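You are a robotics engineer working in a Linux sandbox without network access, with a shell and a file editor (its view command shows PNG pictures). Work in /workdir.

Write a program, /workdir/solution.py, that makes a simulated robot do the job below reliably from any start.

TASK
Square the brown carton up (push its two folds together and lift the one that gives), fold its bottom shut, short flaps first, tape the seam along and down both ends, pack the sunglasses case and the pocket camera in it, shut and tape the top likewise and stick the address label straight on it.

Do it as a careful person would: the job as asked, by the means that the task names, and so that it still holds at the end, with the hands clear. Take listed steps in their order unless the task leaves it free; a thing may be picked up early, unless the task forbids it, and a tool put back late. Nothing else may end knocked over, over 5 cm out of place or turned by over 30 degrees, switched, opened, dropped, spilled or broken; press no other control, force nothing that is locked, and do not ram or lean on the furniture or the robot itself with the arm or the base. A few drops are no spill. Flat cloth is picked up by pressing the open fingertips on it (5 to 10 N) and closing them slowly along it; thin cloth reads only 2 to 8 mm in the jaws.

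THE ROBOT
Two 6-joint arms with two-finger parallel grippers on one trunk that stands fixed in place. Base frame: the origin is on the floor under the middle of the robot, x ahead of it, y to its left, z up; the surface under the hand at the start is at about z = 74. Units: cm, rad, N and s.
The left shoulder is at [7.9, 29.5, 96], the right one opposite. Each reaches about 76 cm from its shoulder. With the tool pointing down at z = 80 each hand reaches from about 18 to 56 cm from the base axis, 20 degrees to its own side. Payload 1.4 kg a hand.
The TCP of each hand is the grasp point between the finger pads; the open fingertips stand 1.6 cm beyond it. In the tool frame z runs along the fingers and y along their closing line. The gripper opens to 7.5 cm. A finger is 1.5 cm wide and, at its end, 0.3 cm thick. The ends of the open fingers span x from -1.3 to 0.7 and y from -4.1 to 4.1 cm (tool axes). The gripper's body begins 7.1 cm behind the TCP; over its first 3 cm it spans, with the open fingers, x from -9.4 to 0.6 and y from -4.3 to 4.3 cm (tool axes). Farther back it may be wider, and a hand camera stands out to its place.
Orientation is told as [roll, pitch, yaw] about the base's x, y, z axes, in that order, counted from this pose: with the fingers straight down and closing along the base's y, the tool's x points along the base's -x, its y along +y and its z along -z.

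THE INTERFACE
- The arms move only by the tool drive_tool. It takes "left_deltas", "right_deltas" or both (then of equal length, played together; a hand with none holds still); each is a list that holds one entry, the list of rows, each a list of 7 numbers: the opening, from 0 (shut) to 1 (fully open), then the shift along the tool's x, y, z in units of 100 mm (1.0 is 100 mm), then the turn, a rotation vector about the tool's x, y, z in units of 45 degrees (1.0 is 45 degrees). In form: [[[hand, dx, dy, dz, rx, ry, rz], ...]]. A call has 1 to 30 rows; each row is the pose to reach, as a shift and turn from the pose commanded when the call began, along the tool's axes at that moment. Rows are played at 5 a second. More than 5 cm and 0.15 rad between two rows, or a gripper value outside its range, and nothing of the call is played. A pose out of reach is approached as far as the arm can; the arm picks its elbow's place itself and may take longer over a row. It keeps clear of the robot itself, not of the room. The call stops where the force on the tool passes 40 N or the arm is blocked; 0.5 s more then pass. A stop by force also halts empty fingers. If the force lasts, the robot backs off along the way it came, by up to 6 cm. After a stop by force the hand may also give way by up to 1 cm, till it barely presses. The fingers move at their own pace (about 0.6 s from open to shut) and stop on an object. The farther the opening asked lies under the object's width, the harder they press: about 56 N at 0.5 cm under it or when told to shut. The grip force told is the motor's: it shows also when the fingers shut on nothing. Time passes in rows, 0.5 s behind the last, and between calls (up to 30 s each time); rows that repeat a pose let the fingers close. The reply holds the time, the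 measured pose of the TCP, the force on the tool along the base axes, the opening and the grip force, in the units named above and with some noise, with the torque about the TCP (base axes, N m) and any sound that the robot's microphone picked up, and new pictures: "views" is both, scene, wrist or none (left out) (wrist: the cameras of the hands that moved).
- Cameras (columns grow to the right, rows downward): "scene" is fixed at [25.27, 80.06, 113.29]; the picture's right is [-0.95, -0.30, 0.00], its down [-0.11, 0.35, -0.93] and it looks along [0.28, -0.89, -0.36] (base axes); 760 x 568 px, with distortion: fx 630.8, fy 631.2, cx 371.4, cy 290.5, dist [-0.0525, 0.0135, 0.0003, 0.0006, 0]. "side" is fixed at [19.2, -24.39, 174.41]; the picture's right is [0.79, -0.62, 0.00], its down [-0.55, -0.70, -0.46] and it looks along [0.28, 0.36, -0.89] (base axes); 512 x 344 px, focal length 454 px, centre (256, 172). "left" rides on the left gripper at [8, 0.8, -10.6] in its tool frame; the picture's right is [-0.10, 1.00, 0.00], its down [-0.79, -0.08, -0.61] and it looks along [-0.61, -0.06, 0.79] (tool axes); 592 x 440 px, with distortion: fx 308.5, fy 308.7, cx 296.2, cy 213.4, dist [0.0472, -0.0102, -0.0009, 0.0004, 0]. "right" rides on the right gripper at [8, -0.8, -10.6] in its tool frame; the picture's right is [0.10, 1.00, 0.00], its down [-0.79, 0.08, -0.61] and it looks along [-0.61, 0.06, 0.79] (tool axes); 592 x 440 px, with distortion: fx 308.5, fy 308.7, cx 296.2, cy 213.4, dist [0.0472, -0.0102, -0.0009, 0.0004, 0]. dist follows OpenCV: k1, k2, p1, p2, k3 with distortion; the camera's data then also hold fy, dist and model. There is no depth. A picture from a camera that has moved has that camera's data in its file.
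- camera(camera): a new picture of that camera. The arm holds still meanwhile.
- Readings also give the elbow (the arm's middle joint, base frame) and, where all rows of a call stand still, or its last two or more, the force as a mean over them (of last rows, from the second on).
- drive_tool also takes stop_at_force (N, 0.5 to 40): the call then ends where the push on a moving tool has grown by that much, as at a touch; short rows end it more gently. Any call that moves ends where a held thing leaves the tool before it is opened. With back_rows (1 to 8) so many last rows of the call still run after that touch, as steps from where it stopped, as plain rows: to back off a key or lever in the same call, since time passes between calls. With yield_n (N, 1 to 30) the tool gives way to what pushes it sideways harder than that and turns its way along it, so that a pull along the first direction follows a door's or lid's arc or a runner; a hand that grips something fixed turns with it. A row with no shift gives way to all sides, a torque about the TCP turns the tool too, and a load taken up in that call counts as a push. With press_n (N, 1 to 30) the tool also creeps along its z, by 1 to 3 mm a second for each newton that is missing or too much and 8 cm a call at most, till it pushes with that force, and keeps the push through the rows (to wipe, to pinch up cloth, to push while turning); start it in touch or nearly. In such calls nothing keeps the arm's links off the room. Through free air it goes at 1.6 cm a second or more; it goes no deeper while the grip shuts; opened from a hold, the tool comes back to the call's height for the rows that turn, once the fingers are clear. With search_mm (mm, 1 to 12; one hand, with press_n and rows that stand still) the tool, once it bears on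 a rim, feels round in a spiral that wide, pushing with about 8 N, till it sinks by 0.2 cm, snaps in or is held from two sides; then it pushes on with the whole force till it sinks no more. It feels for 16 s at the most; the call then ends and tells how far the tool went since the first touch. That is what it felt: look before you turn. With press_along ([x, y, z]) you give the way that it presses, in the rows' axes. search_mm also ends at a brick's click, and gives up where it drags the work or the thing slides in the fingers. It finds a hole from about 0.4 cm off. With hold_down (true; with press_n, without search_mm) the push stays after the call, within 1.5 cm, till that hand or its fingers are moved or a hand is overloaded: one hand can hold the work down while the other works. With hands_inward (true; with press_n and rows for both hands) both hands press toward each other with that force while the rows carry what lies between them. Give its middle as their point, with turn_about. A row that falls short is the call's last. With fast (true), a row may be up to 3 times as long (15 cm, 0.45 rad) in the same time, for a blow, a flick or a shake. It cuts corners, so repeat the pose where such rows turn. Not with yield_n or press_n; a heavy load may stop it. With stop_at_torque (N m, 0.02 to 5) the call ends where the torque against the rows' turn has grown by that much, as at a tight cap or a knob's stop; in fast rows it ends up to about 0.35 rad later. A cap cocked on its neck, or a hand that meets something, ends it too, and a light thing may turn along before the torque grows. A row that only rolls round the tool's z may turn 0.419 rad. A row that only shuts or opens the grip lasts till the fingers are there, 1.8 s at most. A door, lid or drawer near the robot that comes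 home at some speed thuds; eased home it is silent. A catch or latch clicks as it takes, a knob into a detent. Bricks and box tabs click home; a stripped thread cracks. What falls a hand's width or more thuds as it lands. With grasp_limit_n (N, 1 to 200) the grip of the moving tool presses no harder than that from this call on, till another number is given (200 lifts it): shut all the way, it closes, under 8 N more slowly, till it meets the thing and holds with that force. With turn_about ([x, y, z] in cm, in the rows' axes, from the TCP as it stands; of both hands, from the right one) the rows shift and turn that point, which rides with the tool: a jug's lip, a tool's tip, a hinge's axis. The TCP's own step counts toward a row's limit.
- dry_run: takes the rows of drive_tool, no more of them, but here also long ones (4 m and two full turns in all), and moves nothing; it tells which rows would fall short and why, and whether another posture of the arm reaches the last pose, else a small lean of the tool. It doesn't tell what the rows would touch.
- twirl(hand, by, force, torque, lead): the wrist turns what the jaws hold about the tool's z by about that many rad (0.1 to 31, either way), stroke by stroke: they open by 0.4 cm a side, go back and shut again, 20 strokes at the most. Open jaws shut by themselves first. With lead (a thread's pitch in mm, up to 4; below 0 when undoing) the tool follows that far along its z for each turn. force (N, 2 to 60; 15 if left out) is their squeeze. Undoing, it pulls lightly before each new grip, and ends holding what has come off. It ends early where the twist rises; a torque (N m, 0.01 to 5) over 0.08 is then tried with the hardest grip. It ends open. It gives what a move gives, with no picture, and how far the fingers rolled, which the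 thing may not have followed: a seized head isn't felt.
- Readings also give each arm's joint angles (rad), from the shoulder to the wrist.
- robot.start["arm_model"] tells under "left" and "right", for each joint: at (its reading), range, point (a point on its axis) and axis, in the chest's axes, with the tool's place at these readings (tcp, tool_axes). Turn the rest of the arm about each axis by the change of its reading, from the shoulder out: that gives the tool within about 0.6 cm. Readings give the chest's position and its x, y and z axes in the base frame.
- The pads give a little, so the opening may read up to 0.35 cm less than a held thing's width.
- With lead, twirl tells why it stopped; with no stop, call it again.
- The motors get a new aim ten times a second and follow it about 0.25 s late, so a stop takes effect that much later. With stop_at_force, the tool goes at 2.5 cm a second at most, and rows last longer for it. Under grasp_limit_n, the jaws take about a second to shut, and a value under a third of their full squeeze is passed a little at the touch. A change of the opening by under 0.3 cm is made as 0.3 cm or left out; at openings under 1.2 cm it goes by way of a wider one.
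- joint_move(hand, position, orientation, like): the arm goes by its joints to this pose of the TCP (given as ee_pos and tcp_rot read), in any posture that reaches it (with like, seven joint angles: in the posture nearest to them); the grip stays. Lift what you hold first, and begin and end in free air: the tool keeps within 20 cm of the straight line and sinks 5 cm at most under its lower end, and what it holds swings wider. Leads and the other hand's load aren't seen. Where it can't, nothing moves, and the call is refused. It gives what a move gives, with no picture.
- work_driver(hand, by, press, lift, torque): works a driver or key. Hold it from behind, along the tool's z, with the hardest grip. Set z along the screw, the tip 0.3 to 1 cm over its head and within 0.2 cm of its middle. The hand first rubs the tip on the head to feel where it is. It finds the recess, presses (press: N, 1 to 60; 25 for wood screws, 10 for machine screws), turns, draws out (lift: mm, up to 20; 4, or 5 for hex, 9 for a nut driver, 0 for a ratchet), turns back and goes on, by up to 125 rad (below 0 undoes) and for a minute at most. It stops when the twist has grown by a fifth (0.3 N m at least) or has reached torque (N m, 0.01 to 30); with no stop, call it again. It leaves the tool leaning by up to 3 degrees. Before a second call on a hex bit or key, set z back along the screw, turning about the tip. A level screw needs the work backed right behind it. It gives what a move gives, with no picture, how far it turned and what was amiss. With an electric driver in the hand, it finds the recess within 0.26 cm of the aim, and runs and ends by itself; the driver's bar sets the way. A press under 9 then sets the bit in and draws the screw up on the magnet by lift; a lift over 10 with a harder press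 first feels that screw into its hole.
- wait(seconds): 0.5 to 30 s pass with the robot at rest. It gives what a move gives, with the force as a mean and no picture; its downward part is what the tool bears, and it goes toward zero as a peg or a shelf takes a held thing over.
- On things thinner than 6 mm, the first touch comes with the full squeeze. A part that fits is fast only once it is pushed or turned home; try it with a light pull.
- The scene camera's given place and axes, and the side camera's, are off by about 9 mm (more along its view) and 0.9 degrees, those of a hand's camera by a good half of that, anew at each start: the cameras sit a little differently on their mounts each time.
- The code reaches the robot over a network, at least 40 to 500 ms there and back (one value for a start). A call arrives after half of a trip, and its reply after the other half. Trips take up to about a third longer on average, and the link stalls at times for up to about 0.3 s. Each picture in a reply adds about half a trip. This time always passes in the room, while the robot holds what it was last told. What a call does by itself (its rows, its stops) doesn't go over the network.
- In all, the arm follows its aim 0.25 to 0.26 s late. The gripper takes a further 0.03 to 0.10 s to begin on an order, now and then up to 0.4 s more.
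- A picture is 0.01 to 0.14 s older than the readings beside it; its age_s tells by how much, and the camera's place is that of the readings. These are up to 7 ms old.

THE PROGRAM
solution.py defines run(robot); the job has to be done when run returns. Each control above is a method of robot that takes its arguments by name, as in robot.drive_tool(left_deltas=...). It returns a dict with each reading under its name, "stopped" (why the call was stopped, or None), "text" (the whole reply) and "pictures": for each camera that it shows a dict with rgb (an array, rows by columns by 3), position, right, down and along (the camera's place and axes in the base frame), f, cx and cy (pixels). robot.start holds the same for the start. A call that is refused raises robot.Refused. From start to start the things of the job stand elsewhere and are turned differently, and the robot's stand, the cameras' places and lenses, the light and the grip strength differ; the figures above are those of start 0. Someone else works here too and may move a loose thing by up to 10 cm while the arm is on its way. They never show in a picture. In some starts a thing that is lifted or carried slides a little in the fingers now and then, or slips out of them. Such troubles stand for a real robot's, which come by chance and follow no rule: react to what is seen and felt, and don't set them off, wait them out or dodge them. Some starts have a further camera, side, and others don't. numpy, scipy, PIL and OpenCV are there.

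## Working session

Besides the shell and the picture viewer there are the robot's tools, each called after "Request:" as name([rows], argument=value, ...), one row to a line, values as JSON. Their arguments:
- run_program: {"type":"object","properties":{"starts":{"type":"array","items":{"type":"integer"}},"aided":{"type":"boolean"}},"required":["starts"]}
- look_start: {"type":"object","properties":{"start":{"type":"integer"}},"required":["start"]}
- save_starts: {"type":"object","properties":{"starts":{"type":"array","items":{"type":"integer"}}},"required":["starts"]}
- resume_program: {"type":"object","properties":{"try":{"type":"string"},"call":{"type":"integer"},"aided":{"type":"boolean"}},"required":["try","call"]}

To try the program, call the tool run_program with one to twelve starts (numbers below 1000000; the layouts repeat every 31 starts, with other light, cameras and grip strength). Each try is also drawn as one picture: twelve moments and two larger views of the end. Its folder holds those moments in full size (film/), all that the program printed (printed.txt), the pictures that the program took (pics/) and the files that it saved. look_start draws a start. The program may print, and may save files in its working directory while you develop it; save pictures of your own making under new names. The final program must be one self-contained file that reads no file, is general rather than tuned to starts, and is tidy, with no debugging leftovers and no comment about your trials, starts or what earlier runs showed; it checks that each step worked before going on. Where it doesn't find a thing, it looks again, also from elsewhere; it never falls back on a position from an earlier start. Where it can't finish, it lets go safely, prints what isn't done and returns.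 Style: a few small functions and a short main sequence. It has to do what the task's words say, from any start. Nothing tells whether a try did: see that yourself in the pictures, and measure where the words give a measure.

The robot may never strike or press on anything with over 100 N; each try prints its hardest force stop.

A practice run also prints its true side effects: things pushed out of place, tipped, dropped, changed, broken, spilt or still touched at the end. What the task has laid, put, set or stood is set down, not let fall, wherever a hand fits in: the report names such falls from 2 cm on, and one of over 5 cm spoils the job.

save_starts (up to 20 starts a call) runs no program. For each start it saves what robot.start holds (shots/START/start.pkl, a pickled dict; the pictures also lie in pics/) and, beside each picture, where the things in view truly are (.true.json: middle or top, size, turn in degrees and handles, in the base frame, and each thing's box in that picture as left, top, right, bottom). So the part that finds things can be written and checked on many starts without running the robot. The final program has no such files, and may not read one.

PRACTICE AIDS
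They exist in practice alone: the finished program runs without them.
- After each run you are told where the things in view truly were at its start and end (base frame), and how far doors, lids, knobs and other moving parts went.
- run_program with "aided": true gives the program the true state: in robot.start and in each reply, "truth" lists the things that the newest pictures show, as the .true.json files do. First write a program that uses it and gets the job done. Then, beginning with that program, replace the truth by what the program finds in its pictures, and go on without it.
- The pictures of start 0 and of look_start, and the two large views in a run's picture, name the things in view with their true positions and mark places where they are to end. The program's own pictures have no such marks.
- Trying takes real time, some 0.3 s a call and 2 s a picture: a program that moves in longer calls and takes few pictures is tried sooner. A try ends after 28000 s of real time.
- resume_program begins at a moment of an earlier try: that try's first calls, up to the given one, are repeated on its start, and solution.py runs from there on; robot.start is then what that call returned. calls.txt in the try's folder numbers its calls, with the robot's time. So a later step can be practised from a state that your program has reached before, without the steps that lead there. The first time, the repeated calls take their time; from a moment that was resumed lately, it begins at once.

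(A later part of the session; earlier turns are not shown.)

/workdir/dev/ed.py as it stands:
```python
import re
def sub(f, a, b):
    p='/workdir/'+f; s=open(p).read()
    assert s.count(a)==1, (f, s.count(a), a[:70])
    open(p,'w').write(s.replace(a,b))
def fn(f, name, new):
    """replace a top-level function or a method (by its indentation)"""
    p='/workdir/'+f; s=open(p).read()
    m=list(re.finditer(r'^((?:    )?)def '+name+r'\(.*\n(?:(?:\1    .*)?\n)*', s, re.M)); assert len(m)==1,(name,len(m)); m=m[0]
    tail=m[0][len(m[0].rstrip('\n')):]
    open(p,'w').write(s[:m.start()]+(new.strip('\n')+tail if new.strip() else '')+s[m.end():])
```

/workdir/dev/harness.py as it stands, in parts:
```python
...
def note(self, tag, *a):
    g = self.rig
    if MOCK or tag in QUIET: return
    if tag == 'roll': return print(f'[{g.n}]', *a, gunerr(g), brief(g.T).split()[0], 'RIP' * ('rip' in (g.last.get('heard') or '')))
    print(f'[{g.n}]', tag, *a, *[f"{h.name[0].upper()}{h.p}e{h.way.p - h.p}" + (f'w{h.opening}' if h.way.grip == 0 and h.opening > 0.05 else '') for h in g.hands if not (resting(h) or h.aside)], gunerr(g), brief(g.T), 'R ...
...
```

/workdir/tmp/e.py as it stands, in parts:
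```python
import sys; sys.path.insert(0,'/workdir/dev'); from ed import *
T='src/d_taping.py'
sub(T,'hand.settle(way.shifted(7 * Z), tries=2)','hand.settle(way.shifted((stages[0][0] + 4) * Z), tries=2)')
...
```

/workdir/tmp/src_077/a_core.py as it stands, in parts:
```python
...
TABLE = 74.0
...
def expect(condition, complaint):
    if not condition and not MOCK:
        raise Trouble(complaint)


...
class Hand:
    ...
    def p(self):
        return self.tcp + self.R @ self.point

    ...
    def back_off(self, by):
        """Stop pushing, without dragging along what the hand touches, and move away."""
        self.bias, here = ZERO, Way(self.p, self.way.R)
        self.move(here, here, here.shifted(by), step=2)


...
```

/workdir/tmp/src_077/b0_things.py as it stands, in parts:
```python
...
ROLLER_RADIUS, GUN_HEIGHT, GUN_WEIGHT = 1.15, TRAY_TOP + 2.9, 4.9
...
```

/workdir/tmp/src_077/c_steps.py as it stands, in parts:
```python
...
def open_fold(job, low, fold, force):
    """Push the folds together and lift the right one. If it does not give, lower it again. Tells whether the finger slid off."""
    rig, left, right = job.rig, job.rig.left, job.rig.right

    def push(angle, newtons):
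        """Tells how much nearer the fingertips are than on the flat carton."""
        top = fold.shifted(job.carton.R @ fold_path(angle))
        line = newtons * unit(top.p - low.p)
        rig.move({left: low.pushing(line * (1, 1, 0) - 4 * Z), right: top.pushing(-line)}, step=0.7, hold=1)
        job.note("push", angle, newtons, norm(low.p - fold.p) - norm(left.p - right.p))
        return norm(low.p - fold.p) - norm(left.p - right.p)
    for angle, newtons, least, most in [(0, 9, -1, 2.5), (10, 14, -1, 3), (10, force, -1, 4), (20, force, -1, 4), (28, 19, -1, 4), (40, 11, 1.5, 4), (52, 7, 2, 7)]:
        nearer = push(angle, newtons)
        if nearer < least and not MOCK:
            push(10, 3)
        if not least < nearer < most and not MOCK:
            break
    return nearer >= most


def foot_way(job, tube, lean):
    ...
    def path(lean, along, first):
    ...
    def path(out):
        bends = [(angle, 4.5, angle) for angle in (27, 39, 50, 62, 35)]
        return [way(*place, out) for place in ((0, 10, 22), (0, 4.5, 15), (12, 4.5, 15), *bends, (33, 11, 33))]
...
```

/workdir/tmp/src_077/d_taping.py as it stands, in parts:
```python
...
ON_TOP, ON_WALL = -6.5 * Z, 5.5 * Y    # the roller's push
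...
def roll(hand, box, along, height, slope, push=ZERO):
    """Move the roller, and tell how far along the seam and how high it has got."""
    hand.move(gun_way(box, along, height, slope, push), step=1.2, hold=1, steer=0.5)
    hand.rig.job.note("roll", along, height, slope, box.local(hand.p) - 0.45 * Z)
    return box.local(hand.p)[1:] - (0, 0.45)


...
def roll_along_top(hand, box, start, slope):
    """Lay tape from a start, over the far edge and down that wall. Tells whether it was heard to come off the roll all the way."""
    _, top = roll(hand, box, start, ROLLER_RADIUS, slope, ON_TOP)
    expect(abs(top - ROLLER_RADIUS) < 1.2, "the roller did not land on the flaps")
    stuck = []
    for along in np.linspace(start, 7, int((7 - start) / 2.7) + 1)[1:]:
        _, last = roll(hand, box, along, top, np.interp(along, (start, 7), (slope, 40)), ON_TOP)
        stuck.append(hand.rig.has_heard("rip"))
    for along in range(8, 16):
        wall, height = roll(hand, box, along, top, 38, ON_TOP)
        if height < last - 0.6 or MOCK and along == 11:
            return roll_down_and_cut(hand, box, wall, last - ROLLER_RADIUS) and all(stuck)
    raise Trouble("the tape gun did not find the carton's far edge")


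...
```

View /workdir/tmp/m.png

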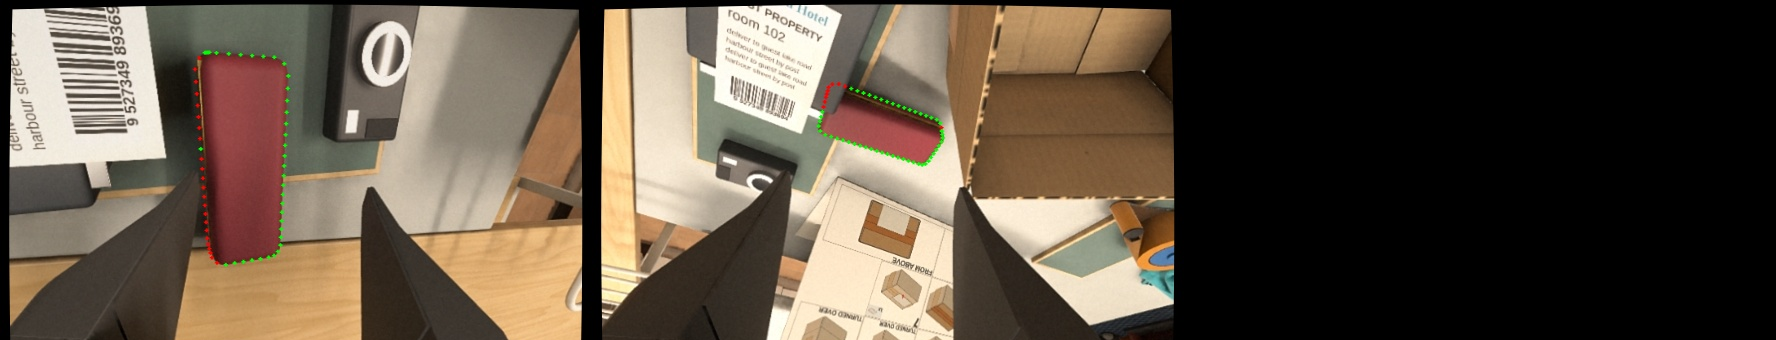

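```bash
cd /workdir && dev/r 077_start72 60 135 200; dev/sv 0.9 077_start72:109 077_start72:121
```

```text
[62] seen tape gun [53.8 45.8] 0 q100 err[-0.8 -0.4]0
[66] seen tray [55.8 -20.3] -89 q48 err[-1.2 -0.7]-0
[69] seen tray [55.8 -20.3] -89 q44 err[-1.2 -0.7]-0
[72] seen tray [55.8 -20.3] -89 q49 err[-1.2 -0.7]0
[73] == survey C[53.3,24.8,74.2]y-79t0 lw=2
[76] seen lying carton [52. 24.] 10 [5.] q76 err[0. 0.]-1
[76] room -2.37 1 [-8. 0. 0.] -10 C[53.3,24.8,74.2]y-79t0 lw=2
[87] seen lying carton [44.7 23.4] 0 [4.] q71 err[0.6 -0.1]-1
[90] meet L[44.5 35.2 74.4]e[0.2 -0.1 -0. ] R[44.2 -3.1 74. ]e[0.6 0.5 0.5] C[45.4,24.4,74.2]y-89t0 lw=2
[91] meet L[44.6 34.1 74.4]e[0.1 -0. -0. ] R[44.4 -1. 74.1]e[0.4 -0.5 0.3] C[45.5,24.2,74.2]y-89t0 lw=2
[92] push 0 9 0.52 L[44.4 33.9 74.4]e[0.1 0.2 -0. ] R[44.5 -0.7 74.3]e[-0.1 -0.3 -0.2] C[45.5,24.2,74.2]y-89t0 lw=2
[93] push 10 14 0.98 L[44.4 33.7 74.4]e[0.2 0.4 -0. ] R[44.4 -0.4 74.8]e[0. -0.4 1.1] C[45.5,24.3,74.3]y-89t0 lw=2
[94] push 10 23 1.75 L[44.4 33.4 74.5]e[0.2 0.7 -0.1] R[44.4 0.1 75.3]e[0. -0.9 0.7] C[45.5,24.3,74.2]y-89t0 lw=5
[95] push 20 23 1.88 L[44.4 33.4 74.5]e[0.2 0.7 -0.1] R[44.3 0.3 77.3]e[0.1 -0.5 0.9] C[45.5,24.3,74.2]y-89t0 lw=13
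[96] push 28 19 2.09 L[44.4 33.5 74.4]e[0.2 0.5 -0. ] R[44.7 1. 79.8]e[-0.3 -0.4 0.1] C[45.6,24.3,74.2]y-89t0 lw=25
[97] push 40 11 2.79 L[44.4 33.8 74.4]e[0.2 0.2 0. ] R[45.4 2.8 83.2]e[-1. -0.7 -1. ] C[45.8,24.1,74.2]y-87t0 lw=42
[98] push 52 7 4.42 L[44.6 34. 74.4]e[0. 0.1 -0. ] R[45.4 5.5 85.8]e[-1. -1.4 -1.6] C[45.8,24.0,74.3]y-87t1 lw=59
[101] heard thud, thud
[102] heard thud, thud
[104] seen lying carton [32.2 31.9] -26 [17.] q4 err[-2.5 30.2]-27
[107] seen lying carton [31. 33.2] -23 [13.] q7 err[-3.7 31.5]-24
[110] seen lying carton [33.4 33.1] -20 [24.] q4 err[-1.3 31.3]-21
[113] seen lying carton [34.7 34.5] -24 [90.] q5 err[0. 32.7]-25
[116] seen lying carton [32.8 12.3] -18 [89.] q4 err[-1.9 10.6]-19
[119] seen lying carton [37.3 34.1] -29 [89.] q6 err[2.7 32.3]-30
[122] seen lying carton [32.3 11.4] -18 [43.] q15 err[-2.3 9.7]-19
square_up: the lying carton was not found
[122] TROUBLE L[27.4 35.7 106.7]e[-0.2 0. 0.1] R[33.9 8.7 98.3]e[0.3 0.3 0.2] C[36.0,2.6,6.8]y-89t34 ftf=1 lbf=1 ltf=1 lw=47 rbf=1 rtf=1
[132] seen lying carton [33.2 34.1] -21 [29.] q8 err[-1.5 32.4]-22
[135] seen lying carton [36.7 34.3] -32 [91.] q6 err[2. 32.6]-33[ WARN:0@0.007] global loadsave.cpp:275 findDecoder imread_('/workdir/runs/077_start72/seen_109.jpg'): can't open/read file: check file path/integrity
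Traceback (most recent call last):
  File "/workdir/dev/sv", line 6, in <module>
    r,n=a.split(':'); im=cv2.imread(sorted(glob.glob(f'/workdir/runs/{r}*'))[-1]+f'/seen_{int(n):03}.jpg'); ims+=[im[:340,k:k+592] for k in range(0,im.shape[1],592)]
                                                                                                                                                    ^^^^^^^^
AttributeError: 'NoneType' object has no attribute 'shape'
```

```bash
cd /workdir && dev/r 077_start80 270 420 150 | sed 's/ C\[.*//'
```

```text
[272] seen seam [40.9 1. ] -47 [-9. 87. 95. 49. 50.] q90 err[-0.3 0. ]0
[272] == fold_long_flaps R[32.5 -7. 107.2]e[0.1 0.2 -0.1]
[275] seen tape gun [49.9 36.8] 4 q100 err[-0.7 0.7]-0
[279] seen tape gun [50. 36.8] 4 q98 err[-0.6 0.6]0
[281] gun gripped L[44.4 34.7 75.9]e[-0.1 0. -0.2]w2.17
[288] gun released L[40. 44.1 82.3]e[-0.1 -0.1 0.5]
[293] seen tape gun [44.6 40.5] -56 q98 err[-0.6 1. ]-0
[294] == turn_gun
[297] seen carton [41.3 1.4] -49 [-1. 87. 85. 51. 48.] q65 err[0.1 0.5]-1
[300] seen tape gun [44.6 40.5] -56 q98 err[-0.6 1. ]-0
[304] seen tape gun [44.5 40.2] -56 q80 err[-0.7 0.7]0
[306] gun gripped L[39.4 44.3 75.7]e[0.4 0.3 -0. ]w2.17
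[314] seen seam [41. 1.] -48 [-8. 92. 94. 50. 50.] q93 err[-0.2 0.1]0
[314] seen tape [58.3 17.1] -138 q89 err[17.1 16.2]90
[314] sag -0.45 [-0. -1.9 0.6 0.5 0.4 -0.5] L[51.6 11. 98.6]e[-0. -0. -0.]w2.17 R[31.9 -6.6 107. ]e[0.4 0.1 0.1] g[-1.1 -0.8 -0.9]
[317] pin L[51.6 11. 98.6]e[-0. -0. -0.]w2.17 R[36.6 -3.1 95. ]e[-0.4 -0.3 -0.5] g[-1.1 -0.8 -0.9]
[318] pin L[51.6 11. 98.6]e[-0. -0. -0.]w2.17 R[36.2 -3.4 93.7]e[-0. -0. -0.1] g[-1.1 -0.7 -0.9]
[319] pin L[51.6 11. 98.6]e[-0. -0. -0.]w2.17 R[36. -3.7 92.5]e[0.2 0.2 0.1] g[-1.1 -0.8 -0.9]
[320] pin L[51.6 11. 98.6]e[-0. -0. -0.]w2.17 R[35.8 -3.7 91.6]e[0.4 0.3 0.3] g[-1.1 -0.8 -0.9]
[321] pin L[51.6 11. 98.6]e[-0. -0. -0.]w2.17 R[35.8 -3.8 91.2]e[0.4 0.4 0.3] g[-1.1 -0.8 -0.9]
[324] -1 1.15 45 [0.3 -0.6 1.9] g[-1.3 -0.9 -1. ]
[325] 3 1.91 42.5 [-0.3 2.7 1.8] g[-1.3 -1. -0.9]
[326] 7 1.91 40 [-0.4 6.5 1.7] g[-1.2 -1. -0.8]
[327] 8 1.91 38 [-0.2 7.9 1.6] g[-1.3 -1. -0.8]
[328] 9 1.91 38 [-0.1 9.1 1.6] g[-1.2 -1. -0.8]
[329] 10 1.91 38 [-0. 9.9 1.6] g[-1.2 -1. -0.8]
[330] 11 1.91 38 [-0. 11. 1.6] g[-1.2 -1.1 -0.8]
[331] 12 1.91 38 [-0. 13.8 -0.5] g[-1.1 -1. -0.9]
[332] 14.09 -0.67 33 [0.3 13.9 -0.5] g[-1.1 -1. -0.9]
[333] 13.79 -0.97 30 [0. 12.6 -0.5] g[-0.9 -0.7 -0.9]
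[334] 12.6 -2.47 30 [0.2 12.4 -1.9] g[-0.8 -0.5 -1. ]
[335] 12.37 -4.27 30 [0.2 12.3 -4. ] g[-0.8 -0.5 -0.9]
[336] 12.35 -4.27 30 [0.2 12.6 -4.2] g[-0.9 -0.6 -0.9]
[337] 12.35 -4.27 40 [-0.1 12.5 -4.9] g[-0.9 -0.7 -1.1]
[338] heard snap
[338] 12.35 -4.27 48 [-0. 12.5 -4.5] g[-0.8 -0.6 -1.2]
[345] seen seam [41.2 1.3] -47 [-6. 87. 88. 89. 89.] q85 err[-0. 0.4]1
[345] seen tape [57.5 16.5] -136 q82 err[16.2 15.6]-89
[345] sag -0.03 [0.2 -1.8 0.6 0.4 0.4 -0.5] L[51.3 10.4 98.5]e[0. 0. 0.]w2.17 R[32.1 -7.4 107.2]e[0.1 0.3 -0.1] g[-1.1 -1. -1. ]
[348] pin L[51.3 10.4 98.5]e[0. 0. 0.]w2.17 R[45.2 -2.8 91.8]e[-0.3 0. -0.3] g[-1.1 -1. -1. ]
[349] pin L[51.3 10.4 98.5]e[0. 0. 0.]w2.17 R[45.2 -2.8 91.5]e[-0.2 0.1 0. ] g[-1.1 -1. -1. ]
[350] pin L[51.2 10.4 98.5]e[0.1 0. 0. ]w2.17 R[45. -2.9 91.2]e[-0. 0.2 0.4] g[-1.1 -1. -1. ]
[355] -11.5 -4.5 80 [-0.3 -10.5 -4.7] g[-1.5 -0.7 -1.9]
[356] -10.49 -4.5 80 [-0.2 -10.3 -4.7] g[-1.6 -0.8 -1.8]
[357] -10.35 -2.5 80 [-0.5 -10.3 -3.3] g[-1.6 -0.8 -1.8]
[358] -10.27 -1 80 [-0. -10.3 -1.3] g[-1.7 -0.9 -1.9]
[359] -10.27 2.4 80 [0.5 -10.4 2.7] g[-1.4 -0.7 -1.9]
[363] -8.07 1.15 75 [0.9 -8.2 2.5] g[-1.2 -0.7 -1.4]
[366] heard snap
[371] gun released L[39.4 44.4 82.2]e[0.4 0.1 0.5] R[44.9 -2.8 91.1]e[0. 0.1 0.4]
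tape_seam: the roller did not land on the flaps
[373] TROUBLE R[44.9 -2.8 91.1]e[0. 0.1 0.4]
[381] seen carton [41.5 1.3] -50 [0. 85. 81. 92. 88.] q72 err[0.2 0.3]-2
[384] seen tape gun [44.4 40.5] -57 q98 err[-0.5 1.1]-1
[388] seen tape gun [44.3 40.2] -56 q80 err[-0.6 0.8]-0
[390] gun gripped L[39.4 44.5 75.7]e[0.2 0.1 -0. ]w2.17
[398] seen seam [41.2 1.2] -47 [-4. 88. 88. 89. 89.] q87 err[-0.1 0.3]1
[398] seen tape [58.9 16.3] -139 q89 err[17.6 15.4]89
[398] sag -0.17 [-0. -1.9 0.4 0.2 0.8 -0.5] L[52.1 10.3 98.7]e[-0. 0.1 -0.1]w2.17 R[32.1 -6.7 107.1]e[0.2 0.3 0. ] g[-1.2 -0.7 -0.9]
[401] pin L[52.1 10.3 98.7]e[-0. 0.1 -0.1]w2.17 R[45. -3. 91.8]e[-0.1 0.1 -0.3] g[-1.3 -0.7 -0.9]
[402] pin L[52.1 10.3 98.7]e[-0. 0.1 -0.1]w2.17 R[44.9 -3. 91.6]e[0. 0.2 -0.1] g[-1.3 -0.7 -0.9]
[403] pin L[52.1 10.3 98.7]e[-0. 0.1 -0.1]w2.17 R[44.7 -3.1 91.2]e[0.3 0.2 0.3] g[-1.3 -0.7 -0.9]
[407] -11.5 -4.5 80 [0.1 -10.4 -4.7] g[-1.7 -0.7 -1.8]
[408] -10.4 -4.5 80 [0.1 -10.3 -4.7] g[-1.7 -0.7 -1.8]
[409] -10.28 -2.5 80 [-0.5 -10.2 -3. ] g[-1.7 -0.7 -1.9]
[410] -10.15 -1 80 [-0. -10.2 -1.3] g[-1.8 -0.7 -1.9]
[411] -10.15 2.4 80 [0.4 -10.2 2.6] g[-1.5 -0.6 -2. ]
[415] -7.95 1.15 75 [0.7 -8.2 2.5] g[-1.3 -0.6 -1.5]
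[418] heard snap
```

```bash
cd /workdir && dev/ti 077_start72 91 103 right 'brown carton'; dev/ti 077_start72 97 103 left 'brown carton'; echo; dev/ti 077_start73 94 100 right 'brown carton';dev/ti 077_start73 94 100 left 'brown carton'; echo; dev/ti 077_start78 111 116 right 'brown carton'; dev/r 077_start78 100 118 150; ls runs/077_start72/film | tr '\n' ' '
```

```text
91 t158 [44.7 -0.6 76.6]F[-1 -4  4]w1.22 [45.5,24.2,74.2]y-89t0  
92 t160 [44.7 -0.3 76.8]F[ -2 -10   3]w1.19 [45.5,24.2,74.2]y-89t0  
93 t162 [44.6 -0.1 77.3]F[  1 -13  -1]w1.12 [45.5,24.3,74.3]y-89t0  
94 t165 [44.6  0.4 77.8]F[ -1 -22   0]w1.05 [45.5,24.3,74.2]y-89t0  
95 t166 [44.5  0.7 79.8]F[  1 -20   1]w1.05 [45.5,24.3,74.2]y-89t0  
96 t168 [44.9  1.3 82.3]F[ -1 -19   6]w1.10 [45.6,24.3,74.2]y-89t0  
97 t170 [45.5  3.1 85.7]F[  0 -12   8]w1.17 [45.8,24.1,74.2]y-87t0  
98 t172 [45.4  5.7 88.3]F[-2 -6  4]w1.22 [45.8,24.0,74.3]y-87t1  
99 t174 [44.3  3.3 89.4]F[ 0 -2 -1]w1.24 [45.3,24.8,77.5]y-89t2  
100 t176 [ 44.1   2.5 104.1]F[-4 -4 -2]w1.22 [46.1,26.1,99.0]y-85t22  
101 t179 [ 22.8 -15.4 108.8]F[0 1 1]w7.46 [35.3,3.0,74.9]y-96t27 thud, thud 
102 t180 [ 22.8 -15.4 108.8]F[1 0 1]w7.46 [36.0,2.6,6.8]y-89t34 thud, thud 
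97 t170 [44.6 35.  75.6]F[-1  9  5]w0.66 [45.8,24.1,74.2]y-87t0  
98 t172 [44.7 35.1 75.7]F[1 7 6]w0.73 [45.8,24.0,74.3]y-87t1  
99 t174 [44.5 36.3 78.8]F[ 3  2 -2]w0.80 [45.3,24.8,77.5]y-89t2  
100 t176 [ 44.2  36.7 103.4]F[1 3 0]w0.78 [46.1,26.1,99.0]y-85t22  
101 t179 [ 22.9  16.4 108.3]F[-1  0 -1]w7.50 [35.3,3.0,74.9]y-96t27 thud, thud 
102 t180 [ 22.9  16.4 108.3]F[-1 -1  0]w7.50 [36.0,2.6,6.8]y-89t34 thud, thud 

94 t138 [ 42.7  -1.  103.7]F[-2 -2 -2]w1.28 [45.0,22.9,99.5]y-89t19  
95 t141 [ 22.5 -15.4 108.4]F[ 0 -2 -2]w7.49 [23.5,4.7,101.4]y-72t42  
96 t142 [ 22.5 -15.4 108.4]F[ 1 -1  0]w7.49 [23.7,4.7,101.5]y-71t43  
99 t147 [ 28.2 -34.8 108.5]F[0 1 0]w7.49 [38.6,6.6,74.2]y-87t0 thud, thud 
100 t148 [ 28.2 -34.8 108.5]F[0 1 1]w7.49 [38.6,6.6,74.2]y-87t0  
94 t138 [ 43.9  33.4 103.5]F[-2  1 -4]w0.77 [45.0,22.9,99.5]y-89t19  
95 t141 [ 22.3  16.9 108.2]F[2 0 2]w7.49 [23.5,4.7,101.4]y-72t42  
96 t142 [ 22.3  16.8 108.2]F[1 0 1]w7.49 [23.7,4.7,101.5]y-71t43  
99 t147 [ 31.9  23.4 103.2]F[-2  0 -1]w7.49 [38.6,6.6,74.2]y-87t0 thud, thud 
100 t148 [ 31.9  23.4 103.2]F[0 0 0]w7.49 [38.6,6.6,74.2]y-87t0  

111 t217 [ 48.9 -13.1  84.2]F[ -2 -12   6]w1.30 [48.6,8.7,74.2]y-89t0  
112 t219 [ 48.9 -11.1  86.5]F[ 0 -8  6]w1.35 [48.6,8.6,74.3]y-89t0  
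113 t221 [ 48.5 -12.4  89.1]F[-1 -2 -1]w1.38 [48.1,9.7,77.9]y-89t5  
114 t224 [ 48.2 -13.2 103.4]F[ 6 -2  1]w1.38 [48.8,11.1,99.9]y-86t19  
115 t226 [ 22.2 -16.2 108.3]F[1 0 2]w7.49 [37.1,9.0,74.2]y-96t0 thud 
116 t228 [ 22.2 -16.2 108.3]F[0 0 1]w7.49 [37.1,9.0,74.2]y-96t0  
[101] seen lying carton [49.1 8.8] 0 [2.] q98 err[-0. -0.]-1
[104] meet L[48.3 21. 74. ]e[0.7 -0.2 0.3] R[49.2 -17.4 75.4]e[0.1 0.2 -0.9] C[48.9,8.9,74.2]y-89t0 lw=2
[105] meet L[48.6 19.4 74.1]e[0.4 0.2 0.3] R[49. -16.2 74.3]e[0.3 -0. 0.2] C[48.9,8.8,74.2]y-89t0 lw=2
[106] push 0 9 0.47 L[48.5 19.2 74.1]e[0.1 0.2 -0. ] R[49. -15.9 74.4]e[0. -0.3 -0.1] C[48.9,8.8,74.2]y-89t0 lw=2
[107] push 10 14 0.82 L[48.5 19.1 74.1]e[0.1 0.3 -0. ] R[48.7 -15.7 75.4]e[0.2 -0.3 0.7] C[48.7,8.8,74.5]y-89t1 lw=2
[108] push 10 25 1.73 L[48.5 18.7 74.2]e[0.1 0.7 -0.1] R[48.5 -15.1 75.7]e[0.5 -0.8 0.4] C[48.5,8.9,74.2]y-89t0 lw=7
[109] push 20 25 1.93 L[48.5 18.7 74.2]e[0.1 0.7 -0.1] R[48.5 -14.7 77.9]e[0.5 -0.6 0.5] C[48.5,8.9,74.2]y-89t0 lw=16
[110] push 28 19 1.98 L[48.5 18.9 74.2]e[0.1 0.5 -0.1] R[48.7 -14.2 80.2]e[0.2 -0.4 -0.1] C[48.6,8.8,74.2]y-89t0 lw=27
[111] push 40 11 2.31 L[48.5 19.2 74.1]e[0. 0.2 -0. ] R[48.9 -13. 82.6]e[0. -0.1 -0.3] C[48.6,8.7,74.2]y-89t0 lw=39
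[112] push 52 7 3.39 L[48.5 19.3 74.1]e[0. 0.1 -0. ] R[48.9 -11. 84.9]e[0. -0.1 -0.6] C[48.6,8.6,74.3]y-89t0 lw=52
[115] heard thud
[118] seen lying carton [37.2 8.9] -6 [52.] q87 err[-0.1 -0. ]-0
00_0s.png 01_16s.png 02_45s.png 03_63s.png 04_96s.png 05_117s.png 06_155s.png 07_186s.png 08_238s.png 09_284s.png 10_362s.png 11_412s.png 
```

```bash
cd /workdir && python3 - <<'E'
import sys; sys.path.insert(0,'/workdir/dev')
from ed import *
sub('src/c_steps.py','''            break
    return nearer >= most
''','''            break
    right.back_off(-(0.5 + 0.5 * (right.p[2] - TABLE)) * job.carton.R[:, 1])
    job.note("let go")
    return nearer >= most
''')
E
dev/o 120 077 ' 1.15 (75|45) |slid|seen tape \[|sag' | sed 's/ C\[.*//; s/ err.*//; s/ L\[.* g/ g/' | awk '/^#/{print "";print;next} /seen/{printf "%s ",$NF;next} /sag/{printf "sag %s ",$3;next} {print}' | cut -c1-120
```

```text
# 077_start62
q86 sag -0.21 [309] -1 1.15 45 [-0.1 -0.8 1.3] g[-0.5 -0.6 -0.5]
q84 sag 0.01 [345] -8.09 1.15 75 [0.1 -8.2 1.7] g[-0.4 -0.5 -0.6]
[401] == slide_carton
[451] slide case [2.5 6. 0. ] 1 [0.5 0.5 -0.8] [-0.5 -0.5 -0.6] [0.4 0.4 -0.9]
[456] slid [64.2, -14.2, 77.1] R[63.4 -14.5 78.9]e[0.8 0.2 0.1]
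[457] slid [64.2, -15.9, 77.1] R[63.4 -16.4 78.9]e[0.3 -0. 0.1]
[458] slid [64.1, -18.2, 77.1] R[63.3 -18.7 78.9]e[-0.1 0.2 0.1]
[459] slid [63.6, -20.6, 77.1] R[62.7 -21.1 78.9]e[-0.1 0.4 0.1]
[491] slide case [-0. 3. 0.] -0.28 [0.4 0.1 -0.9] [-0.9 -0.2 -0.4] [0.5 0.1 -0.9]
[495] slid [57.0, -2.8, 76.7] R[57.2 -2.8 78.5]e[-0.1 0. -0.7]
[496] slid [57.5, -3.7, 76.7] R[57.7 -4.5 78.6]e[-0.2 0.3 -0.8]
[497] slid [58.2, -4.6, 76.9] R[58.6 -6.2 78.8]e[-0.8 0.5 -1. ]
[504] slide case [2.5 -3. 0. ] -0.02 [0.2 0. -1. ] [-0.2 1. -0. ] [0.2 0. -1. ]
[509] slid [58.0, -3.6, 76.7] R[58. -4.1 78.4]e[0.5 0. -0.6]
[510] slid [57.3, -2.0, 76.6] R[56.9 -2.2 78.2]e[-0. -0.8 -0.4]
[511] slid [55.8, -1.0, 76.6] R[55.7 -1.1 78.2]e[-0.4 -0.7 -0.4]
[518] slide case [2.5 -0. 0. ] 0.27 [0.3 0.1 -0.9] [-0.2 1. -0. ] [0.3 0.1 -1. ]
[522] slid [60.2, 0.0, 76.6] R[58.5 -0.5 78. ]e[0.5 0.3 -0.2]
[523] slid [57.1, -1.1, 77.3] R[54.8 -2.3 76.6]e[2. 0.9 1.2]
[554] slide case [2.5 3. 0. ] 0.16 [0.3 0.1 -0.9] [-0.2 1. -0. ] [0.2 0. -1. ]
[560] slid [58.3, -0.4, 77.7] R[60.3 0.2 79.1]e[-1.4 -0.7 -1.3]
[575] slide case [0. -3. 0.] -0.25 [0.3 0.3 -0.9] [-0.6 -0.6 -0.4] [0.3 0.3 -0.9]
[581] slid [58.2, -0.5, 76.6] R[56.1 -0.9 78.2]e[0.5 0.3 -0.4]

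# 077_start67
q4 tape_seam: the tape gun has slid in the jaws
q95 sag -0.11 [357] -1 1.15 45 [0.2 -0.7 1.3] g[-1.5 -0.7 -0.4]
q89 sag 0.1 [395] -7.95 1.15 75 [0.4 -8.1 1.9] g[-1.5 -0.4 -0.9]
[451] == slide_carton
[527] slid [33.2, -0.9, 76.6] R[34.9 2.5 80.2]e[0.1 0.1 0.2]
q85 sag -0.66 [734] -1 1.15 45 [-0.2 -0.7 0.9] g[-1.1 -0.9 -0.4]
q93 sag -0.08 [773] -7.22 1.15 75 [0. -7.3 1.6] g[-1. -0.6 -1. ]

# 077_start71
q98 sag -0.13 [305] -1 1.15 45 [-0.3 -0.7 1. ] g[-0. -1.1 -0.1]
q94 sag 0.26 [343] -7.78 1.15 75 [0.2 -8. 1.9] g[-0.5 -0.7 -0.9]
[400] == slide_carton
[476] slid [33.2, -1.9, 76.6] R[34.8 1.5 79.9]e[-0. 0.2 0.4]
[510] slid [33.2, -2.1, 76.6] R[34.7 1.2 80.2]e[0.3 0.3 0.2]
q86 sag -0.03 [710] -1 1.15 45 [-0.3 -0.6 0.7] g[-0. -1.2 -0.2]
q90 sag 0.25 [748] -7.4 1.15 75 [-0.5 -7.5 1.2] g[-0.3 -0.6 -0.7]

# 077_start72

# 077_start73
q90 sag -0.02 [334] -1 1.15 45 [-0.1 -0.8 1.2] g[-0.3 -0.2 -0.4]
q90 sag 0.26 [372] -8.41 1.15 75 [0.1 -8.4 1.7] g[-0.4 0.1 -0.7]
[428] == slide_carton
[504] slid [34.2, 1.7, 76.6] R[35.8 4.3 80. ]e[0.1 0. 0.4]
q86 sag -0.44 [707] -1 1.15 45 [-0.3 -0.6 0.8] g[-0.1 -0.3 -0.3]
q93 sag 0.36 [746] -7.23 1.15 75 [-0.1 -7.3 1.3] g[-0.2 0. -0.7]

# 077_start75
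q88 sag -0.28 [323] -1 1.15 45 [0.1 -1. 1.6] g[-0.3 0.1 -0.7]
q86 sag 0.51 [364] -7.43 1.15 75 [0.8 -7.6 2.4] g[-0.3 0.3 -1.4]
q86 sag -0.53 [418] -7.44 1.15 75 [0.3 -7.6 2. ] g[0.1 -0.1 -1. ]
[479] == slide_carton
[555] slid [34.9, 1.4, 76.6] R[36.5 3.6 79.9]e[0.1 0.2 0.4]
q77 sag 1.43 [765] -1 1.15 45 [0.1 -1. 1.3] g[-1. 0.7 -0.8]
q85 sag 0.34 tape_seam: the fingertips slid off the flaps
q77 sag -0.43 [845] -7.13 1.15 75 [0.4 -7.2 1.7] g[0. -0.1 -1.2]

# 077_start78
q97 sag 0.23 [324] -1 1.15 45 [-0.3 -0.8 1.1] g[-1.2 -0.6 -0.3]
q95 sag 0.07 [361] -7.82 1.15 75 [0.2 -7.8 1.7] g[-1.3 -0.2 -0.7]
[417] == slide_carton
[494] slid [32.4, -1.7, 76.6] R[34.6 1.3 80. ]e[0.2 0.1 0.3]
q88 sag -0.1 [691] -1 1.15 45 [-0.4 -0.6 0.8] g[-0.9 -0.7 -0.3]
q91 sag 0.16 [729] -7.77 1.15 75 [0. -7.7 1.4] g[-1. -0.3 -0.8]

# 077_start80
q89 sag -0.45 [324] -1 1.15 45 [0.3 -0.6 1.9] g[-1.3 -0.9 -1. ]
q82 sag -0.03 [363] -8.07 1.15 75 [0.9 -8.2 2.5] g[-1.2 -0.7 -1.4]
q89 sag -0.17 [415] -7.95 1.15 75 [0.7 -8.2 2.5] g[-1.3 -0.6 -1.5]
q89 sag -0.04 [469] -7.91 1.15 75 [0.8 -8. 2.5] g[-1.5 -0.5 -1.4]
q90 sag -0.22 [523] -7.94 1.15 75 [1. -8.1 2.5] g[-1.2 -0.6 -1.5]

# 077_start84
q84 sag 0.12 [322] -1 1.15 45 [-0.1 -0.7 1.3] g[-1.1 -0.5 -0.4]
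q81 sag 0.04 [360] -7.52 1.15 75 [0.3 -7.7 1.8] g[-1.1 -0.3 -0.8]
[418] == slide_carton
[495] slid [32.1, -1.6, 76.6] R[34.5 1.2 80.1]e[-0.1 0. 0.3]
q80 sag -0.01 [697] -1 1.15 45 [0.1 -0.6 1. ] g[-0.9 -0.8 -0.6]
q79 sag 0.28 [736] -6.68 1.15 75 [-0. -6.6 1.6] g[-1.1 -0.3 -1.1]

# 077_start85
q86 sag -0.03 [315] -1 1.15 45 [-0.1 -0.8 1.3] g[-1.1 -0.5 -0.3]
q83 sag -0.12 [354] -8.03 1.15 75 [-0.2 -8.1 1.5] g[-1. -0.4 -0.6]
[410] == slide_carton
[487] slid [33.5, 1.0, 76.6] R[36.9 2.9 79.9]e[0.2 0. 0.5]
[497] slide camera [2.5 0. 0. ] 1 [0.4 0.1 -0.9] [-0.2 1. -0. ] [0.3 0.1 -0.9]
[503] slid [64.6, -14.8, 76.9] R[64.1 -15.8 78.4]e[1. 0.4 0.2]
[504] slid [63.0, -15.1, 76.9] R[62.2 -16.1 78.3]e[0.4 0.1 0.3]
q84 sag -0.43 [724] -1 1.15 45 [-0.4 -0.9 0.8] g[-0.9 -0.5 -0.3]
q89 sag 0.3 [761] -7.55 1.15 75 [-0.3 -7.6 1.1] g[-1. -0.1 -0.5]

# 077_start87
q94 sag 0.58 [312] -1 1.15 45 [-0.1 -0.8 1.2] g[-0.4 -0.4 -0.4]
q92 sag 0.59 [351] -7.62 1.15 75 [1. -8.1 2.7] g[-0.7 -0.1 -1.6]
q95 sag 1.63 [406] -7.85 1.15 75 [0.4 -8.1 2. ] g[-0.8 0.4 -0.9]
[464] == slide_carton
[542] slid [33.0, -1.5, 76.6] R[34.5 1.3 80.1]e[0.2 0.1 0.3]
q92 sag 0.18 [738] -1 1.15 45 [-0.5 -0.7 0.8] g[-0. -0.5 -0.3]
q97 sag 0.32 [779] -7.68 1.15 75 [0. -7.8 1.4] g[-0.2 0. -0.8]

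# 077_start88
q88 sag 0.16 [338] -1 1.15 45 [0.1 -1. 1.4] g[-1.4 -0.6 -0.5]
q90 sag -0.11 [375] -8.65 1.15 75 [0.6 -9.1 2. ] g[-1.3 -0.4 -1. ]
[430] == slide_carton
[507] slid [32.2, 7.3, 76.6] R[34.8 10.3 79.6]e[-0. -0. 0.7]
q0 tape_seam: the tape gun has slid in the jaws
q90 sag -0.27 [753] -1 1.15 45 [-0.2 -1.1 1. ] g[-1.1 -0.9 -0.5]
q90 sag 0.07 [792] -7.48 1.15 75 [0.3 -7.8 1.6] g[-1.2 -0.6 -1. ]
```

```bash
cd /workdir && python3 - <<'E'
import sys; sys.path.insert(0,'/workdir/dev')
from ed import *
sub('src/d_taping.py','''    _, top = roll(hand, box, start, ROLLER_RADIUS, slope, ON_TOP)
    expect(abs(top - ROLLER_RADIUS) < 1.2,''','''    _, top = roll(hand, box, start, ROLLER_RADIUS + (slope - 45) / 60, slope, ON_TOP)    # the gun hangs lower as it gets steeper
    expect(-1.2 < top - ROLLER_RADIUS < 2.5,''')
E
dev/r 077_start67 290 350 210| sed 's/ C\[.*//'; echo; dev/r 077_start88 680 745 210| sed 's/ C\[.*//'; echo;  dev/r 077_start75 745 830 210| sed 's/ C\[.*//' | grep -v '^.[0-9]*. [-0-9]'; grep -h 'sag' runs/077_start87/out.txt | cut -c1-170
```

```text
[292] seen carton [39.2 3.3] -43 [-5. 87. 90. 52. 50.] q74 err[0.3 0.1]1
[295] seen tape gun [36.8 49.7] -55 q97 err[-0.4 0.7]-0
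[299] seen tape gun [36.7 49.5] -55 q76 err[-0.5 0.5]0
[301] gun gripped L[31.9 53.7 75.8]e[0.1 -0.1 -0.1]
[310] seen seam [39.3 3.2] -43 [-6. 90. 90. 51. 52.] q93 err[0.4 -0.1]1
[310] seen tape [55.3 19. ] -124 q4 err[16.5 15.7]-81
[320] gun released L[30.5 55. 82.3]e[1.5 -1.3 0.4] R[30.5 -5.6 107. ]e[0.4 0.1 0.1]
tape_seam: the tape gun has slid in the jaws
[322] TROUBLE R[30.5 -5.6 107. ]e[0.4 0.1 0.1]
[329] seen carton [39.2 3.2] -43 [-4. 88. 89. 53. 51.] q79 err[0.4 0. ]1
[332] seen tape gun [36.6 49.4] -55 q97 err[-0.4 0.6]-0
[336] seen tape gun [36.5 49.4] -55 q75 err[-0.5 0.5]0
[338] gun gripped L[31.7 53.3 75.6]e[0.1 0.1 0.1]
[346] seen seam [39.2 3.2] -43 [-7. 92. 90. 51. 52.] q92 err[0.4 -0. ]1
[346] seen tape [54.6 20. ] -133 q95 err[15.7 16.8]-89
[346] sag -0.11 [-0.1 -1.2 0.1 -0.3 0. 0.1] L[48.6 13.6 98.6]e[0.1 -0. -0.1] R[30.8 -5.7 107.3]e[0.2 0.2 -0.2] g[-1.3 -0.6 -0.4]
[349] pin L[48.6 13.6 98.6]e[0.1 -0.1 -0.1] R[34.9 -1.4 94.9]e[-0.1 -0.2 -0.4] g[-1.3 -0.6 -0.4]
[350] pin L[48.6 13.6 98.6]e[0.1 -0. -0.1] R[34.8 -1.6 93.6]e[0. 0. -0.1] g[-1.3 -0.6 -0.4]

[680] seen seam [37.9 6.9] -38 [-13. 104. 90. 48. 51.] q80 err[-0. -0.1]1
[680] == fold_long_flaps R[31.2 -2.4 100.4]e[0.1 0.2 0.2]
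[683] seen carton [38.1 6.9] -38 [-6. 89. 93. 53. 53.] q60 err[0.1 -0.1]1
[686] seen carton [37.7 6.5] -38 [-10. 98. 101. 52. 52.] q81 err[-0.2 -0.5]0
[690] seen tape gun [33.9 46.2] -56 q97 err[-0.4 1.1]-1
[694] seen tape gun [33.6 45.9] -56 q90 err[-0.6 0.8]-1
[696] gun gripped L[29.1 50.2 75.6]e[0. 0. 0.1]
[705] seen seam [37.8 6.4] -38 [-0. 87. 88. 53. 50.] q63 err[-0.1 -0.6]1
[705] seen tape [51.6 24.3] -125 q0 err[13.7 17.4]-87
[715] gun released L[28. 51.7 82.4]e[1.1 -1.5 0.3] R[30.4 -3.1 100.9]e[-0.1 0.1 -0.3]
tape_seam: the tape gun has slid in the jaws
[717] TROUBLE R[30.4 -3.1 100.9]e[-0.1 0.1 -0.3]
[724] seen carton [38.5 7.3] -36 [1. 89. 84. 67. 58.] q64 err[0.6 0.3]2
[727] seen tape gun [34.1 45.7] -56 q97 err[-0.5 1. ]-0
[731] seen tape gun [33.9 45.4] -56 q90 err[-0.7 0.7]-0
[733] gun gripped L[29.3 49.6 75.6]e[0. 0.1 0.1]
[742] seen seam [37.9 6.8] -38 [-13. 104. 90. 48. 51.] q80 err[-0. -0.1]1
[742] seen tape [51.6 26. ] -126 q90 err[13.6 19. ]-87
[742] sag -0.27 [-0. -1.4 0.2 -0.2 -0.2 -0.1] L[46.5 18.8 92.1]e[-0. -0.1 -0. ] R[31.3 -2.3 100.4]e[0.2 -0.1 0.2] g[-0.9 -0.9 -0.5]
[745] pin L[46.5 18.8 92.1]e[-0. -0.1 -0. ] R[33.9 1.7 88.2]e[0. -0. -0.2] g[-0.9 -0.9 -0.5]

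[746] gun gripped L[37.2 55. 75.7]e[0. -0.1 -0. ]
[755] seen seam [38.9 -0.9] -40 [17. 106. 97. 45. 47.] q73 err[-0.4 -0.7]1
[755] seen tape [54.8 16.2] -125 q77 err[15.5 16.3]-84
[755] sag 1.43 [0.2 -1.8 0.1 0.8 4.3 -0.4] L[49.9 8.6 92.1]e[-0.1 0. -0. ] R[31.9 -10.2 100.9]e[-0.2 0.2 -0.3] g[-1.2 0.9 -0.7]
[758] pin L[49.9 8.6 92.1]e[-0.1 0. -0. ] R[34.4 -6. 87.9]e[0.3 0.1 0.2] g[-1.2 0.9 -0.7]
[759] pin L[49.9 8.6 92.1]e[-0.1 0. -0. ] R[34.6 -6. 86.7]e[0.1 0.1 0.3] g[-1.2 0.9 -0.7]
[760] pin L[49.9 8.6 92.1]e[-0.1 0. -0. ] R[34.3 -6. 85.4]e[0.4 0.1 0.6] g[-1.2 0.9 -0.7]
[761] pin L[49.9 8.6 92.1]e[-0.1 0. -0. ] R[34.2 -6.1 84.3]e[0.5 0.2 1. ] g[-1.2 0.9 -0.7]
[762] pin L[49.9 8.6 92.1]e[-0.1 0. -0. ] R[34. -6.2 84. ]e[0.7 0.3 1.1] g[-1.3 0.9 -0.7]
[780] heard snap
[786] seen seam [39.1 -1.3] -40 [1. 88. 88. 90. 90.] q66 err[-0.1 -1.1]0
[786] seen tape [52.8 17.3] -123 q85 err[13.5 17.5]-82
[786] sag 0.34 [0.2 -1.9 0. 0.5 5. -0.6] L[48.2 9.6 92.1]e[-0.1 0. -0.1] R[31.1 -10. 100.3]e[0.1 -0.1 0.3] g[-1.6 0.8 -0.8]
[788] pin L[48.2 9.6 92.1]e[-0.1 0. -0.1] R[43.7 -5.6 84.2]e[-0.4 0.8 0.8]w1.19 g[-1.6 0.8 -0.8]
[789] pin L[48.2 9.6 92.1]e[-0.1 0. -0.1] R[40.7 -7.1 79.6]e[2.6 2.3 5.5] g[-1.6 0.8 -0.8]
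[799] gun released L[36.7 54.8 82.4]e[0.6 0.1 0.3] R[40.7 -7.1 79.5]e[2.6 2.3 5.5]
tape_seam: the fingertips slid off the flaps
[801] TROUBLE R[40.7 -7.2 79.6]e[2.6 2.3 5.5]
[809] seen carton [37.7 1.6] -50 [4. 89. 83. 103. 92.] q70 err[0.6 0.1]-1
[812] seen tape gun [42.2 51. ] -52 q97 err[0.9 0.8]-1
[816] seen tape gun [42.2 51. ] -52 q83 err[0.8 0.9]-1
[818] gun gripped L[37.2 54.6 75.6]e[-0. -0. 0.1]
[827] seen seam [36.8 0.7] -48 [1. 88. 88. 90. 90.] q71 err[-0.3 -0.8]1
[827] seen tape [55. 16.8] -139 q77 err[17.8 15.3]90
[827] sag -0.43 [0. -1.9 0.5 -0.5 0.4 -0.5] L[48.2 10.9 92. ]e[0. -0. 0.] R[28.6 -6.3 101. ]e[-0.1 0.1 -0.4] g[-0.3 0.3 -0.7]
[830] pin L[48.2 10.9 92. ]e[0. -0. 0.] R[40.2 -3.8 84.5]e[0.2 0.4 0.5] g[-0.3 0.3 -0.7]
[301] sag 0.58 [-0.5 -1.5 -0.6 -1.2 0.1 -0.3] L[48.9 11. 98.5]e[0.1 0. 0.1]w2.18 R[31.1 -8.2 107.1]e[-0.1 0.5 0. ] g[-0.1 -0.4 -0.5] C[34.4,6.1,86.1]y-132t90 bbf=53 btf=1
[333] sag 0.59 [0.4 -1.6 -0.6 -1. 1.8 -0.4] L[48.9 10.9 98.7]e[-0. -0.2 -0.2]w2.18 R[31.2 -8.1 106.9]e[-0.3 0. 0.2] g[-0.9 -0.6 -0.9] C[34.6,6.2,86.1]y-132t90 bbf=90 btf=
[388] sag 1.63 [-0.6 -1.6 -0.5 -0.7 3.3 -0.2] L[50. 10.4 98.5]e[-0. 0.1 0.1]w2.18 R[31.5 -8. 107. ]e[-0.2 0.3 0.1] g[-0.6 0.3 -0.4] C[34.5,6.3,86.1]y-132t90 bbf=90 btf=1 
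[727] sag 0.18 [-0.5 -1.4 -0.3 -1.2 -0.2 -0.3] L[47.4 10. 92.3]e[-0.1 0.1 -0.2]w2.18 R[31.5 -10.2 101. ]e[-0.6 0.2 -0.4] g[0.2 -0.4 -0.4] C[45.1,-4.2,79.2]y-129t90 bbf=90
[761] sag 0.32 [-0.5 -1.5 -0.4 -1.2 0.4 -0.3] L[47.4 10.3 92. ]e[0. -0.1 0.1]w2.18 R[31. -9.9 100.1]e[-0.2 0.1 0.5] g[-0.1 -0.2 -0.4] C[45.1,-4.2,79.2]y-129t90 bbf=90 btf
```

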